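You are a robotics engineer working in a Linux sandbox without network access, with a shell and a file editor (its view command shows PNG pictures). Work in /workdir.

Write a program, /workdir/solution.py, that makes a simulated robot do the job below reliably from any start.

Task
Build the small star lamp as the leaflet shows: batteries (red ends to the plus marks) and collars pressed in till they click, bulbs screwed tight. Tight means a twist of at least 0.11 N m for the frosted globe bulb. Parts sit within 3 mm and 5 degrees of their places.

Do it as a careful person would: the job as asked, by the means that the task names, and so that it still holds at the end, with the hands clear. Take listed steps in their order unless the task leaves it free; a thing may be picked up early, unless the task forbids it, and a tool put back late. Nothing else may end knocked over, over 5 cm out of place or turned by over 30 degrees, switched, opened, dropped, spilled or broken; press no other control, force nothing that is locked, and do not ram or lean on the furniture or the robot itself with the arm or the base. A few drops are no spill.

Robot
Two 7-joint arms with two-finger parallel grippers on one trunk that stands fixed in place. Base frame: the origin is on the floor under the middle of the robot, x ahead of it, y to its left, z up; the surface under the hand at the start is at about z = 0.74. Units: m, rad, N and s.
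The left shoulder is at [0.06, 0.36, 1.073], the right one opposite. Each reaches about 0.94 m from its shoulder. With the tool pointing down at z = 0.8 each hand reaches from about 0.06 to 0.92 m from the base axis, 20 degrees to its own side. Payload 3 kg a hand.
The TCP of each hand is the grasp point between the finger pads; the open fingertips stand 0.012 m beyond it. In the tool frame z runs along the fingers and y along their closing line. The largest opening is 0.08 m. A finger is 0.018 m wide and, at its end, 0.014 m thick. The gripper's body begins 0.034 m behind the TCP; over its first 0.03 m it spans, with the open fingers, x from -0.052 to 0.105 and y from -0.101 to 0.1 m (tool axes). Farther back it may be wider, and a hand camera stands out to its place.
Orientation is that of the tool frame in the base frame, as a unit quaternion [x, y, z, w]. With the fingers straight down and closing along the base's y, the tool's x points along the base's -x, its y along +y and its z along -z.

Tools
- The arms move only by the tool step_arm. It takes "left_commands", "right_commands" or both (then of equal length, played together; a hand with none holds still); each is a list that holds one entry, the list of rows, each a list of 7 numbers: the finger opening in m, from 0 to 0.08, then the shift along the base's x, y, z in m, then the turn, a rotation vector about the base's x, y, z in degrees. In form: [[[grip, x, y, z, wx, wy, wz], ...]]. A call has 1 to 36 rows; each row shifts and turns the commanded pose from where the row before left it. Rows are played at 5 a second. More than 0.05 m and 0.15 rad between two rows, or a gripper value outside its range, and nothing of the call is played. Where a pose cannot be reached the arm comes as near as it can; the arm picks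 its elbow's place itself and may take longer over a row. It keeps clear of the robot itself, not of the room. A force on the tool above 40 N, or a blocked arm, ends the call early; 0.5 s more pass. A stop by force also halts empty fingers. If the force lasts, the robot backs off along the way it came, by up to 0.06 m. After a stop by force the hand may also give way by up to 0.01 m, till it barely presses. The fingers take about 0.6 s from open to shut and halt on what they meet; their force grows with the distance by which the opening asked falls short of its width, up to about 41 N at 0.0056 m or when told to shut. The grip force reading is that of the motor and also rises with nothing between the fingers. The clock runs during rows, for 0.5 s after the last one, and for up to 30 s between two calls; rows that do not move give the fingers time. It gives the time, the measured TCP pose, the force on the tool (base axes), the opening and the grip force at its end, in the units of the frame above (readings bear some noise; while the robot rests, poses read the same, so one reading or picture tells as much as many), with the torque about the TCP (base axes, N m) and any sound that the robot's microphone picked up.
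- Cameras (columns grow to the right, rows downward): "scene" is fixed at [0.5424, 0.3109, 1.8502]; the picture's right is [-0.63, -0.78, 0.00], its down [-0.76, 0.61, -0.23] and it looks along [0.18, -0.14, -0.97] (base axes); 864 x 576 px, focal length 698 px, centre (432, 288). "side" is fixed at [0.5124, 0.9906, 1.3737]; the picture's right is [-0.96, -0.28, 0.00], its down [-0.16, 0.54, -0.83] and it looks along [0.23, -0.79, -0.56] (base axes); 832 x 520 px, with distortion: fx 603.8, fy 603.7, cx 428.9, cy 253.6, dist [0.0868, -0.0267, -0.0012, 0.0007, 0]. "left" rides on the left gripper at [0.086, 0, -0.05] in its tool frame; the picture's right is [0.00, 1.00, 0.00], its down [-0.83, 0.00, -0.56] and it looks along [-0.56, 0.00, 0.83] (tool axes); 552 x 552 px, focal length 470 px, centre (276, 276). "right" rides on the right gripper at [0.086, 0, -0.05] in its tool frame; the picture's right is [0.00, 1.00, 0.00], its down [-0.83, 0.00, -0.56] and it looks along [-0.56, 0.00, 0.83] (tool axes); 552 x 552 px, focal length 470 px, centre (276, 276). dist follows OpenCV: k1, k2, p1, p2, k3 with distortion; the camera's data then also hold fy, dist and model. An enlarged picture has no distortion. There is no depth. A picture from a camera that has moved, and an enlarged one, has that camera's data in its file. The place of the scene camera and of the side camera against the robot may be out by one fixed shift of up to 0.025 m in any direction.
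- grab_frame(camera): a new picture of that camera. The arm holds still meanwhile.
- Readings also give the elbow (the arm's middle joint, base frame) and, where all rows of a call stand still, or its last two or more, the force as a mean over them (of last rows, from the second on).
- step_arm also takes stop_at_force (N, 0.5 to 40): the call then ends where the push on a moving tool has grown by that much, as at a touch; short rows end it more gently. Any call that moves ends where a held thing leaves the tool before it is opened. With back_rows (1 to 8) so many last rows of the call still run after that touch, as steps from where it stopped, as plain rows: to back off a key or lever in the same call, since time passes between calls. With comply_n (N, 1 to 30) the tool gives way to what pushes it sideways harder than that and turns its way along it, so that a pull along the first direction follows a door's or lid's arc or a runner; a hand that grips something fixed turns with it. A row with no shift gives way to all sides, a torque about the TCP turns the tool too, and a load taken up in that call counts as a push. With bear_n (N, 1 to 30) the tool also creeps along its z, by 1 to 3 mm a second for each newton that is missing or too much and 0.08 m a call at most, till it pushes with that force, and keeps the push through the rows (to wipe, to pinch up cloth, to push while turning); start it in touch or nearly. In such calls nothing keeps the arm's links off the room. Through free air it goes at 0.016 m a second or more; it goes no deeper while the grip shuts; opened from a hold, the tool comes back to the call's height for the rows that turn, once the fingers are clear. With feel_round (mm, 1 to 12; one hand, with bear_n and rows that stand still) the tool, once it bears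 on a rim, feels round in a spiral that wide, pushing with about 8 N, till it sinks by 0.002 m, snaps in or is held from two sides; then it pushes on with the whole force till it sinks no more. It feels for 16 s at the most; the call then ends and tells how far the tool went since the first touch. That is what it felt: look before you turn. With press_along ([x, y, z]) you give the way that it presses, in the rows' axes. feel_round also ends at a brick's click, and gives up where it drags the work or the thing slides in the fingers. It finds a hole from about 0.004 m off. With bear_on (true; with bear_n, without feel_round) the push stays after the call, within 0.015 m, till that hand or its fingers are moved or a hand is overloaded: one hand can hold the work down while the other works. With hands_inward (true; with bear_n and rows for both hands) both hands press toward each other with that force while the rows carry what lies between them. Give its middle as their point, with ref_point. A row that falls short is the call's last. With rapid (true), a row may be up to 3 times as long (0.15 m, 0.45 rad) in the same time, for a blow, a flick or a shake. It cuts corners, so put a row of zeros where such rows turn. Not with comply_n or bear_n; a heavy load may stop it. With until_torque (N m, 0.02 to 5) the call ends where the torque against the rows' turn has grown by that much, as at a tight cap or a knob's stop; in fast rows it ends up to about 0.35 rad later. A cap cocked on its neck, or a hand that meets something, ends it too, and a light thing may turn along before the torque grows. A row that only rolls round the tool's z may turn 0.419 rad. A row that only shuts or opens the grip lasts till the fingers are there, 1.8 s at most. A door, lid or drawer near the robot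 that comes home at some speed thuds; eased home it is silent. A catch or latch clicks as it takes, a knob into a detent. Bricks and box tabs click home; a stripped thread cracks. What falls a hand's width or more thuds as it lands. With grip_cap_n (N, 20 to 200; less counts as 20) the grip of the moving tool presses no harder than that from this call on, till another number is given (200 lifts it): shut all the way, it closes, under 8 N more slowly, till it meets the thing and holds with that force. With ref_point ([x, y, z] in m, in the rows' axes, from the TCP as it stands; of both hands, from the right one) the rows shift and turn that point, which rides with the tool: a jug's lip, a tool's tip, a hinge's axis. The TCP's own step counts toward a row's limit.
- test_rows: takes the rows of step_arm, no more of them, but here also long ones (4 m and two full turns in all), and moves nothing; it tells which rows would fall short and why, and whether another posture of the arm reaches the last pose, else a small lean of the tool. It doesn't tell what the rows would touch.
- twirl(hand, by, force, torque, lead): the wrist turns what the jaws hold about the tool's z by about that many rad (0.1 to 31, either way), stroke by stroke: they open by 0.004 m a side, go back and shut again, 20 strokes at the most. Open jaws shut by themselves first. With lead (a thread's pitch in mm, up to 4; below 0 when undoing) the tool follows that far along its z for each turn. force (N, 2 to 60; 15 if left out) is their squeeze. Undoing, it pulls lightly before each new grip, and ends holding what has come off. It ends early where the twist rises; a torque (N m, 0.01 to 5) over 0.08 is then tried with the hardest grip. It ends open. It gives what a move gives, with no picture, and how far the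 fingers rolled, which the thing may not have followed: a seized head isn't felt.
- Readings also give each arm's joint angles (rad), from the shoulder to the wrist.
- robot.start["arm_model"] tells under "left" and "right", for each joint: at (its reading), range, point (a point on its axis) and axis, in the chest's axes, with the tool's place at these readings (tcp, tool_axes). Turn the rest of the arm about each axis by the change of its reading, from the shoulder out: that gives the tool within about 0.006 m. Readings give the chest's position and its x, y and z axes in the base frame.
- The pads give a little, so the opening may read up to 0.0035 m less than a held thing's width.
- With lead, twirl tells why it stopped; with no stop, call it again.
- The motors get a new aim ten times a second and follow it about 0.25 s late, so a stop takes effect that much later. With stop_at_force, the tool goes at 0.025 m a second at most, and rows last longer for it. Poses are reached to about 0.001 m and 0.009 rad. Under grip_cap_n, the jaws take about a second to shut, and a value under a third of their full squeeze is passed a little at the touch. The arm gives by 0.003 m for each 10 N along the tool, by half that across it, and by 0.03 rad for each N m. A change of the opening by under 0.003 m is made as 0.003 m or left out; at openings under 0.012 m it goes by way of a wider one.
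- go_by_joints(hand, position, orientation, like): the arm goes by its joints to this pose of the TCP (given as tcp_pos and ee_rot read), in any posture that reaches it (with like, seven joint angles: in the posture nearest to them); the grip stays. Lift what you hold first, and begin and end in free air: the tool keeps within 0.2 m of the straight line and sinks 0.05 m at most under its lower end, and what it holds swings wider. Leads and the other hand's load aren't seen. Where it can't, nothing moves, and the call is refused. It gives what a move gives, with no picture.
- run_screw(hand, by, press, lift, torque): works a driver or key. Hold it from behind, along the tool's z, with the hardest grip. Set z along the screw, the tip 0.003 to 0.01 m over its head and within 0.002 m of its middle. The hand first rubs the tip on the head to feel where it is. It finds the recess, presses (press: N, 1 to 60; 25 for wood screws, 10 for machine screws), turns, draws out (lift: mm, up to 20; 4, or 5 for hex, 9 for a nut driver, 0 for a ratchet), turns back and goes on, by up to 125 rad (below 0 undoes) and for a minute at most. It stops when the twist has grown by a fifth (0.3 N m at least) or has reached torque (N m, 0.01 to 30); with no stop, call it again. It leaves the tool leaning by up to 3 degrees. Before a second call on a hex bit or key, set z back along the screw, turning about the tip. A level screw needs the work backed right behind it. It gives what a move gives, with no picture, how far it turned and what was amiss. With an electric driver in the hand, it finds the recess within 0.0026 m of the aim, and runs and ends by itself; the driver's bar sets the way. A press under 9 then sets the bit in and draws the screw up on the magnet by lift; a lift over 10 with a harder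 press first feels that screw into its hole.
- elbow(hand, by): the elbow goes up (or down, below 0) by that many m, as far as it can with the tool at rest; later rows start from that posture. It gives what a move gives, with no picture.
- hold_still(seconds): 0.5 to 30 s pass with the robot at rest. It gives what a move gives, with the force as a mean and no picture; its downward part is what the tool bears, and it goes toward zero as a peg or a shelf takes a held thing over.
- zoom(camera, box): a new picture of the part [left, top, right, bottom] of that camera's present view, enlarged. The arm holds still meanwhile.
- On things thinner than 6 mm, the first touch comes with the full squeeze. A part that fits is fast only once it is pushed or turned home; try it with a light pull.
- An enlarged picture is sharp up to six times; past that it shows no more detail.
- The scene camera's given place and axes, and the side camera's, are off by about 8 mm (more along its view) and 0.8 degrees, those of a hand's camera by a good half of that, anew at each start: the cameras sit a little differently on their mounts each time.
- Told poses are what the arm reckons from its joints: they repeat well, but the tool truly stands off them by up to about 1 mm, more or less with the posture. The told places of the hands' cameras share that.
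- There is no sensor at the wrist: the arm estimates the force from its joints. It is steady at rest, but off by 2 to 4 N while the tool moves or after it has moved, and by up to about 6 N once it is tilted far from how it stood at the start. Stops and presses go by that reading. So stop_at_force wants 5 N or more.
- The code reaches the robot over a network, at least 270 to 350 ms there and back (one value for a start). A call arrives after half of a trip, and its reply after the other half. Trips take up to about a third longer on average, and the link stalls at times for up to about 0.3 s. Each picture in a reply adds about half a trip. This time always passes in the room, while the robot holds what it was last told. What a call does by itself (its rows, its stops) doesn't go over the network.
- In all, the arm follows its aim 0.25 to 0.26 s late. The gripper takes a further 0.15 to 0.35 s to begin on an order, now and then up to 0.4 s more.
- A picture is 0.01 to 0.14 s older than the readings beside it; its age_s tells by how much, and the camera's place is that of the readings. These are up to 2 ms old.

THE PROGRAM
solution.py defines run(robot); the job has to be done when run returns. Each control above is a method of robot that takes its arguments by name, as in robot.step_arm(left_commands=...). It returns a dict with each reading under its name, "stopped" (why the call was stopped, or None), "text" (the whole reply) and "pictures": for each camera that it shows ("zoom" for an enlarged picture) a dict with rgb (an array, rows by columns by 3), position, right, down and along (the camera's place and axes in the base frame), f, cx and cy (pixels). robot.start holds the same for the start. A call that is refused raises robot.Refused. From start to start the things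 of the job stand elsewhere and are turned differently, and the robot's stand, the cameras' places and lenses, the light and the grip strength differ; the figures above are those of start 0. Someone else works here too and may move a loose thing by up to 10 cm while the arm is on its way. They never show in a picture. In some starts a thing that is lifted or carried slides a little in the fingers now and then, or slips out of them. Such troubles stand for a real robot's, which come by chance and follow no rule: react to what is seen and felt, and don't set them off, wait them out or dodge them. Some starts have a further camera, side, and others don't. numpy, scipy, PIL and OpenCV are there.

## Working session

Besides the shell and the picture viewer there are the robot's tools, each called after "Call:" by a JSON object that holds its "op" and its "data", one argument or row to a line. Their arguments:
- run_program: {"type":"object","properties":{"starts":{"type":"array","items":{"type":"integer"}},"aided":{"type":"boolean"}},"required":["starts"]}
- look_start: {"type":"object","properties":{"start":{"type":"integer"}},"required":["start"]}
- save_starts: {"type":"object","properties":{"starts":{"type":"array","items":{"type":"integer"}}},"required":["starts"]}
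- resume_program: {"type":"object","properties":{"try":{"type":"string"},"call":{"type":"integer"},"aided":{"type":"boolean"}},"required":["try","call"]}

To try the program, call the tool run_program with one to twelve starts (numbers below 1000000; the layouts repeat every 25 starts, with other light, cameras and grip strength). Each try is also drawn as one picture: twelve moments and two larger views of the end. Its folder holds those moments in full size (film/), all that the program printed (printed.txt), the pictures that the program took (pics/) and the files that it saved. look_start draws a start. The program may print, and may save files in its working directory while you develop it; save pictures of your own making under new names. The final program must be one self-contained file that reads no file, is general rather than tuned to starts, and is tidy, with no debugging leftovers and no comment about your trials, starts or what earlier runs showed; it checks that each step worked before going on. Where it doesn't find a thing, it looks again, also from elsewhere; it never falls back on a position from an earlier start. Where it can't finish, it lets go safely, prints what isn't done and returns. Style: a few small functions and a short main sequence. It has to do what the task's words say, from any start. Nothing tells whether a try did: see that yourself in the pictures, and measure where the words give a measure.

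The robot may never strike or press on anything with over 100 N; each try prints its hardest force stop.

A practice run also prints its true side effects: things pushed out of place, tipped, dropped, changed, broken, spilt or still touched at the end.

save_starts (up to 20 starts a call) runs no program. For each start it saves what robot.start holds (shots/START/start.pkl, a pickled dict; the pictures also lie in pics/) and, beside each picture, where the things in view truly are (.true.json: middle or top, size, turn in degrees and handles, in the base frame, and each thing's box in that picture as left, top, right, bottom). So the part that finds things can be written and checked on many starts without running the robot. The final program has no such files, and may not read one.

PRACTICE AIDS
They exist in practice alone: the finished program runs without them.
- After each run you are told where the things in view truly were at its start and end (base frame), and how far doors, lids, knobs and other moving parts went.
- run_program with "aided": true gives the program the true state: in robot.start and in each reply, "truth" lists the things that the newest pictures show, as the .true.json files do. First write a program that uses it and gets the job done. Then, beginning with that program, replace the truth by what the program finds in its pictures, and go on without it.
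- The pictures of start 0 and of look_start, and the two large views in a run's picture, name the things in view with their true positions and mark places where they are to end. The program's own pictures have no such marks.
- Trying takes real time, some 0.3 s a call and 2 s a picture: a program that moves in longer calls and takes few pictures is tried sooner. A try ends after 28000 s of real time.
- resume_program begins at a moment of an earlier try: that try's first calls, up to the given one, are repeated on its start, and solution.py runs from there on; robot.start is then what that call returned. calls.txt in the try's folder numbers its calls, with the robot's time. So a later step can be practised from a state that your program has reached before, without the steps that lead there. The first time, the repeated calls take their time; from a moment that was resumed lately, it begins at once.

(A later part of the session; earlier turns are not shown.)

View /workdir/start0/pics/000_scene.png

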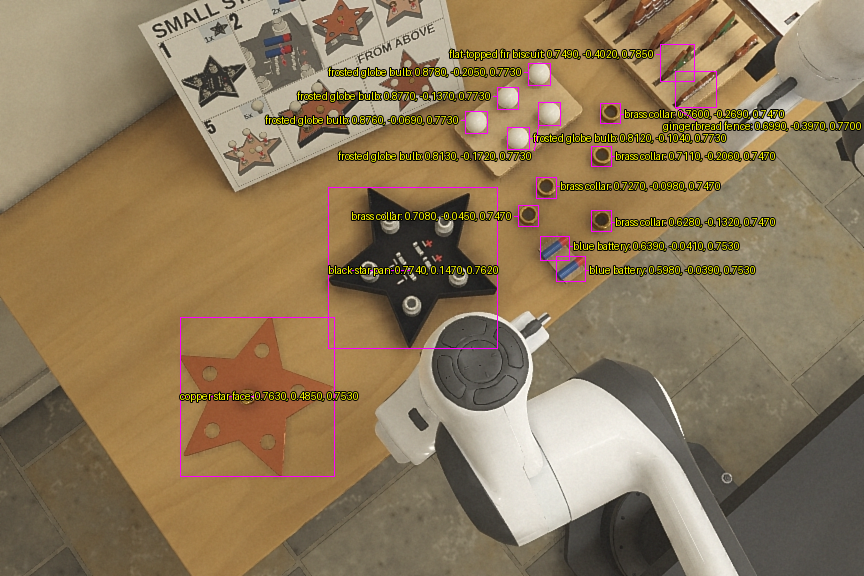

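```bash
cd /workdir; cat dev/mont.py; cat dev/fit0.py; ls runs/004_start0 runs/005_start0 runs/006_start0 runs/007_start0 shots/1 shots/1/pics; python3 dev/mont.py a 4 400 shots/{0,1,2,3,4,5,6,7,8,9,10,11,12,13,14,15}/pics/*left.png
```

```text
import sys
from PIL import Image, ImageDraw
def mont(files,out,cols=3,size=None):
    ims=[Image.open(f).convert('RGB') for f in files]
    if size: ims=[i.resize((size,int(size*i.height/i.width)),Image.LANCZOS) for i in ims]
    w=max(i.width for i in ims); h=max(i.height for i in ims)
    rows=(len(ims)+cols-1)//cols
    W=Image.new('RGB',(w*cols,h*rows)); d=ImageDraw.Draw(W)
    for k,i in enumerate(ims):
        W.paste(i,((k%cols)*w,(k//cols)*h)); d.text(((k%cols)*w+3,(k//cols)*h+3),files[k].split('/')[-1],fill=(255,255,0))
    W.save(out)
if __name__=='__main__':
    a=sys.argv; mont(a[4:],'/workdir/view/'+a[1]+'.png',int(a[2]),int(a[3]) or None)
from geo import *
D='/workdir/runs/004_start0/'
man={1:[(147,94),(454,123),(453,346),(263,420),(86,318)],3:[(187,97),(398,118),(423,307),(264,388),(122,281)],5:[(119,181),(315,138),(405,303),(281,417),(121,357)],
4:[(187,135),(393,208),(370,357),(215,394),(94,290)],6:[(180,187),(404,166),(452,321),(311,401),(166,342)],7:[(179,187),(417,205),(415,332),(266,375),(132,314)]}
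P={k:load(D+f'pan{k}.pkl') for k in range(8)}
def socks(x): 
    a=x[2]+np.arange(5)*2*np.pi/5
    return np.stack([x[0]+x[3]*np.cos(a),x[1]+x[3]*np.sin(a),np.full(5,x[4])],1)
x=np.array([0.774,0.147,-0.1,0.072,0.785,0,0,0,0,0,0,0.011,0.0075])
def res(x):
    r=[]
    for k,m in man.items():
        uv=proj(P[k],socks(x),x[5:11]); m=np.array(m)
        j=np.linalg.norm(uv[:,None]-m[None],axis=2).argmin(1); r.append((uv-m[j]).ravel())
    return np.concatenate(r+[x[5:8]/0.02,x[8:11]/0.03])
s=least_squares(res,x,x_scale=0.01); x=s.x; print(x.round(5),np.sqrt(np.mean(s.fun**2)))
th=np.linspace(0,2*np.pi,40,endpoint=False); ring=np.stack([np.cos(th),np.sin(th),0*th],1)
for it in range(4):
    obs=[]
    for k,p in P.items():
        g=gaussian_filter(p['rgb'].mean(2),0.7)
        for i in range(5):
            for ri,sg in ((11,-1),(12,1)):
                X=socks(x)[i]+ring*x[ri]; uv=proj(p,X,x[5:11]); t=np.roll(uv,-1,0)-np.roll(uv,1,0); n=np.stack([t[:,1],-t[:,0]],1); n/=np.linalg.norm(n,axis=1)[:,None]
                n*=np.sign(((uv-uv.mean(0))*n).sum(1))[:,None]
                e,st=edge(g,uv,n,3,sg); obs.append((k,i,ri,e,n,np.clip(st/15,0,1)))
    def res(x):
        S=socks(x); return np.concatenate([w*((proj(P[k],S[i]+ring*x[ri],x[5:11])-e)*n).sum(1) for k,i,ri,e,n,w in obs]+[x[5:8]/0.005,x[8:11]/0.01])
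    s=least_squares(res,x,x_scale=0.01,loss='soft_l1',f_scale=0.5); x=s.x; print(x.round(5),np.sqrt(np.mean(s.fun**2)))
print([np.sqrt(np.mean(s.fun[k*400:(k+1)*400]**2)).round(2) for k in range(8)])
# per picture pan pose with the common hand-eye
for kk in range(8):
    def r2(y):
        z=x.copy(); z[:3]=y[:3]; z[4]=y[3]; S=socks(z)
        return np.concatenate([w*((proj(P[k],S[i]+ring*x[ri],x[5:11])-e)*n).sum(1) for k,i,ri,e,n,w in obs if k==kk])
    s2=least_squares(r2,x[[0,1,2,4]],x_scale=0.01,loss='soft_l1',f_scale=0.5); print(kk,((s2.x-x[[0,1,2,4]])*1000).round(2),np.sqrt(np.mean(s2.fun**2)).round(2))
np.save('x0.npy',x)
runs/004_start0:
bat0.pkl
bat0.png
bat1.pkl
bat1.png
bulb0.pkl
bulb0.png
bulb0z.pkl
bulb0z.png
calls.txt
col0.pkl
col0.png
face0.pkl
face0.png
face0z.pkl
face0z.png
face1.pkl
face1.png
film
film.png
fing0.pkl
fing0.png
fing20.pkl
fing20.png
fing40.pkl
fing40.png
fing80.pkl
fing80.png
pan0.pkl
pan0.png
pan1.pkl
pan1.png
pan1z.pkl
pan1z.png
pan2.pkl
pan2.png
pan3.pkl
pan3.png
pan3z.pkl
pan3z.png
pan4.pkl
pan4.png
pan5.pkl
pan5.png
pan5z.pkl
pan5z.png
pan6.pkl
pan6.png
pan7.pkl
pan7.png
pan7z.pkl
pan7z.png
pics
printed.txt
sidefing.pkl
sidefing.png
solution.py

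runs/005_start0:
calls.txt
film
film.png
gfront.pkl
gfront.png
gfrontz.pkl
gfrontz.png
gside.pkl
gside.png
gsidez.pkl
gsidez.png
panmoved.pkl
panmoved.png
pics
printed.txt
sock0.pkl
sock0.png
sock1.pkl
sock1.png
solution.py

runs/006_start0:
b0after.pkl
b0after.png
b0held.pkl
b0held.png
b0in.pkl
b0in.png
b0over.pkl
b0over.png
b0pre.pkl
b0pre.png
b1after.pkl
b1after.png
b1held.pkl
b1held.png
b1in.pkl
b1in.png
b1over.pkl
b1over.png
b1pre.pkl
b1pre.png
calls.txt
fafter.pkl
fafter.png
fafter2.pkl
fafter2.png
fheld.pkl
fheld.png
film
film.png
fin.pkl
fin.png
fover.pkl
fover.png
pics
printed.txt
solution.py

runs/007_start0:
c0after.pkl
c0after.png
c0held.pkl
c0held.png
c0in.pkl
c0in.png
c0look.pkl
c0look.png
c0over.pkl
c0over.png
c1after.pkl
c1after.png
c1held.pkl
c1held.png
c1in.pkl
c1in.png
c1look.pkl
c1look.png
c1over.pkl
c1over.png
c1pre.pkl
c1pre.png
calls.txt
film
film.png
pics
printed.txt
solution.py
u0after.pkl
u0after.png
u0held.pkl
u0held.png
u0in.pkl
u0in.png
u0look.pkl
u0look.png
u0over.pkl
u0over.png
u0pre.pkl
u0pre.png
u0rel.pkl
u0rel.png

shots/1:
pics
start.pkl

shots/1/pics:
000_left.json
000_left.png
000_left.true.json
000_right.json
000_right.png
000_right.true.json
000_scene.json
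000_scene.png
000_scene.true.json
000_side.json
000_side.png
000_side.true.json
```

View /workdir/view/a.png

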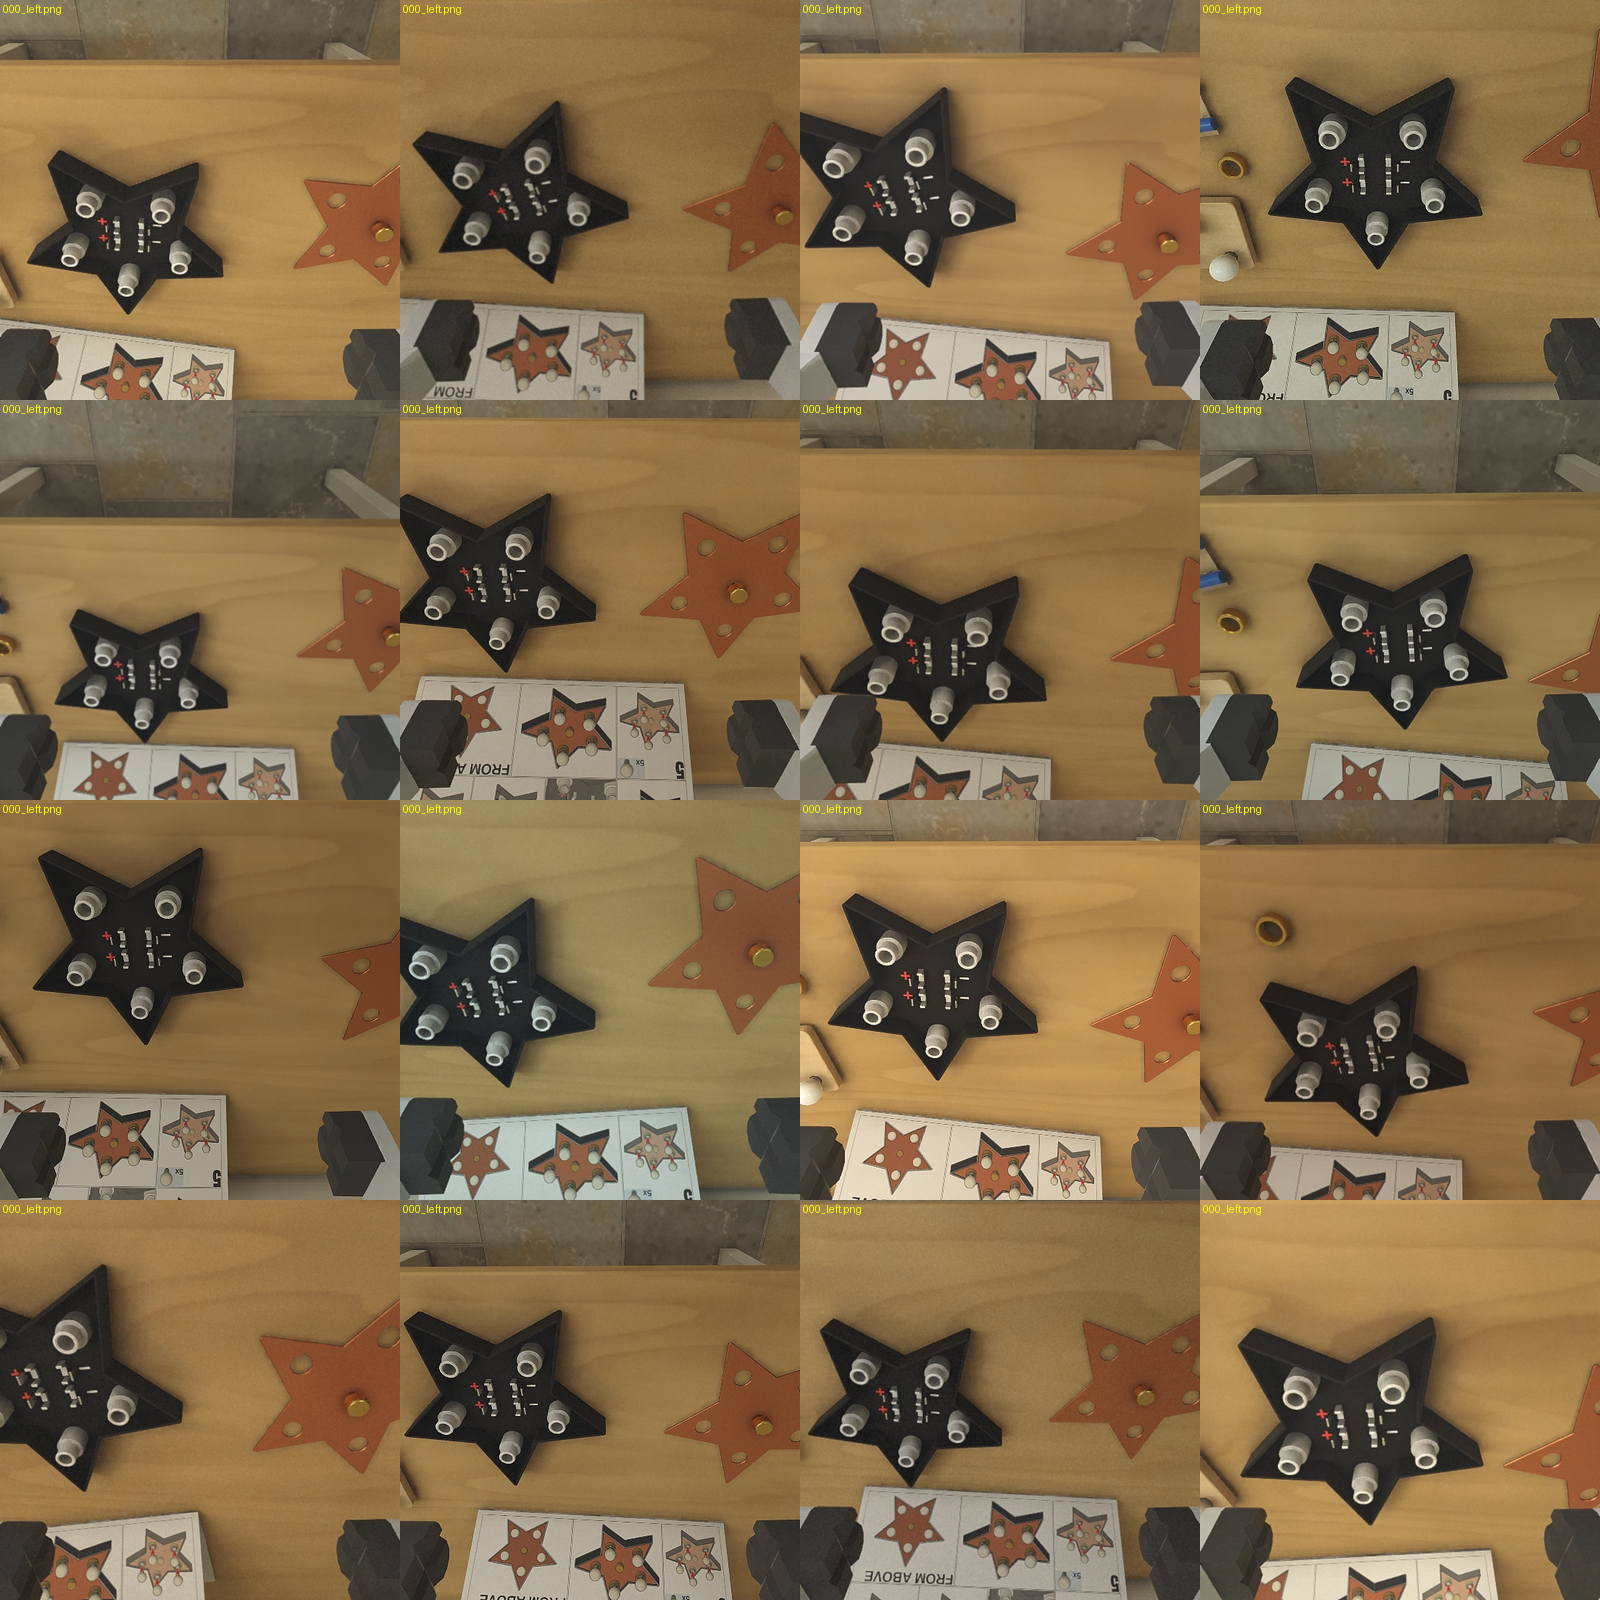

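```bash
cd /workdir; python3 dev/mont.py b 4 400 shots/{0,1,2,3,4,5,6,7,8,9,10,11,12,13,14,15}/pics/*right.png; cd runs/007_start0; python3 ../../dev/mont.py c 4 420 c0look.png c0held.png c0over.png c0in.png c0after.png c1look.png c1pre.png c1held.png c1over.png c1in.png u0look.png u0pre.png u0held.png u0over.png u0in.png u0after.png; cd ../006_start0;  python3 ../../dev/mont.py d 4 420 b0pre.png b0held.png b0over.png b0in.png b0after.png b1over.png b1in.png b1after.png fheld.png fover.png fin.png fafter.png
```

```text
(no output)
```

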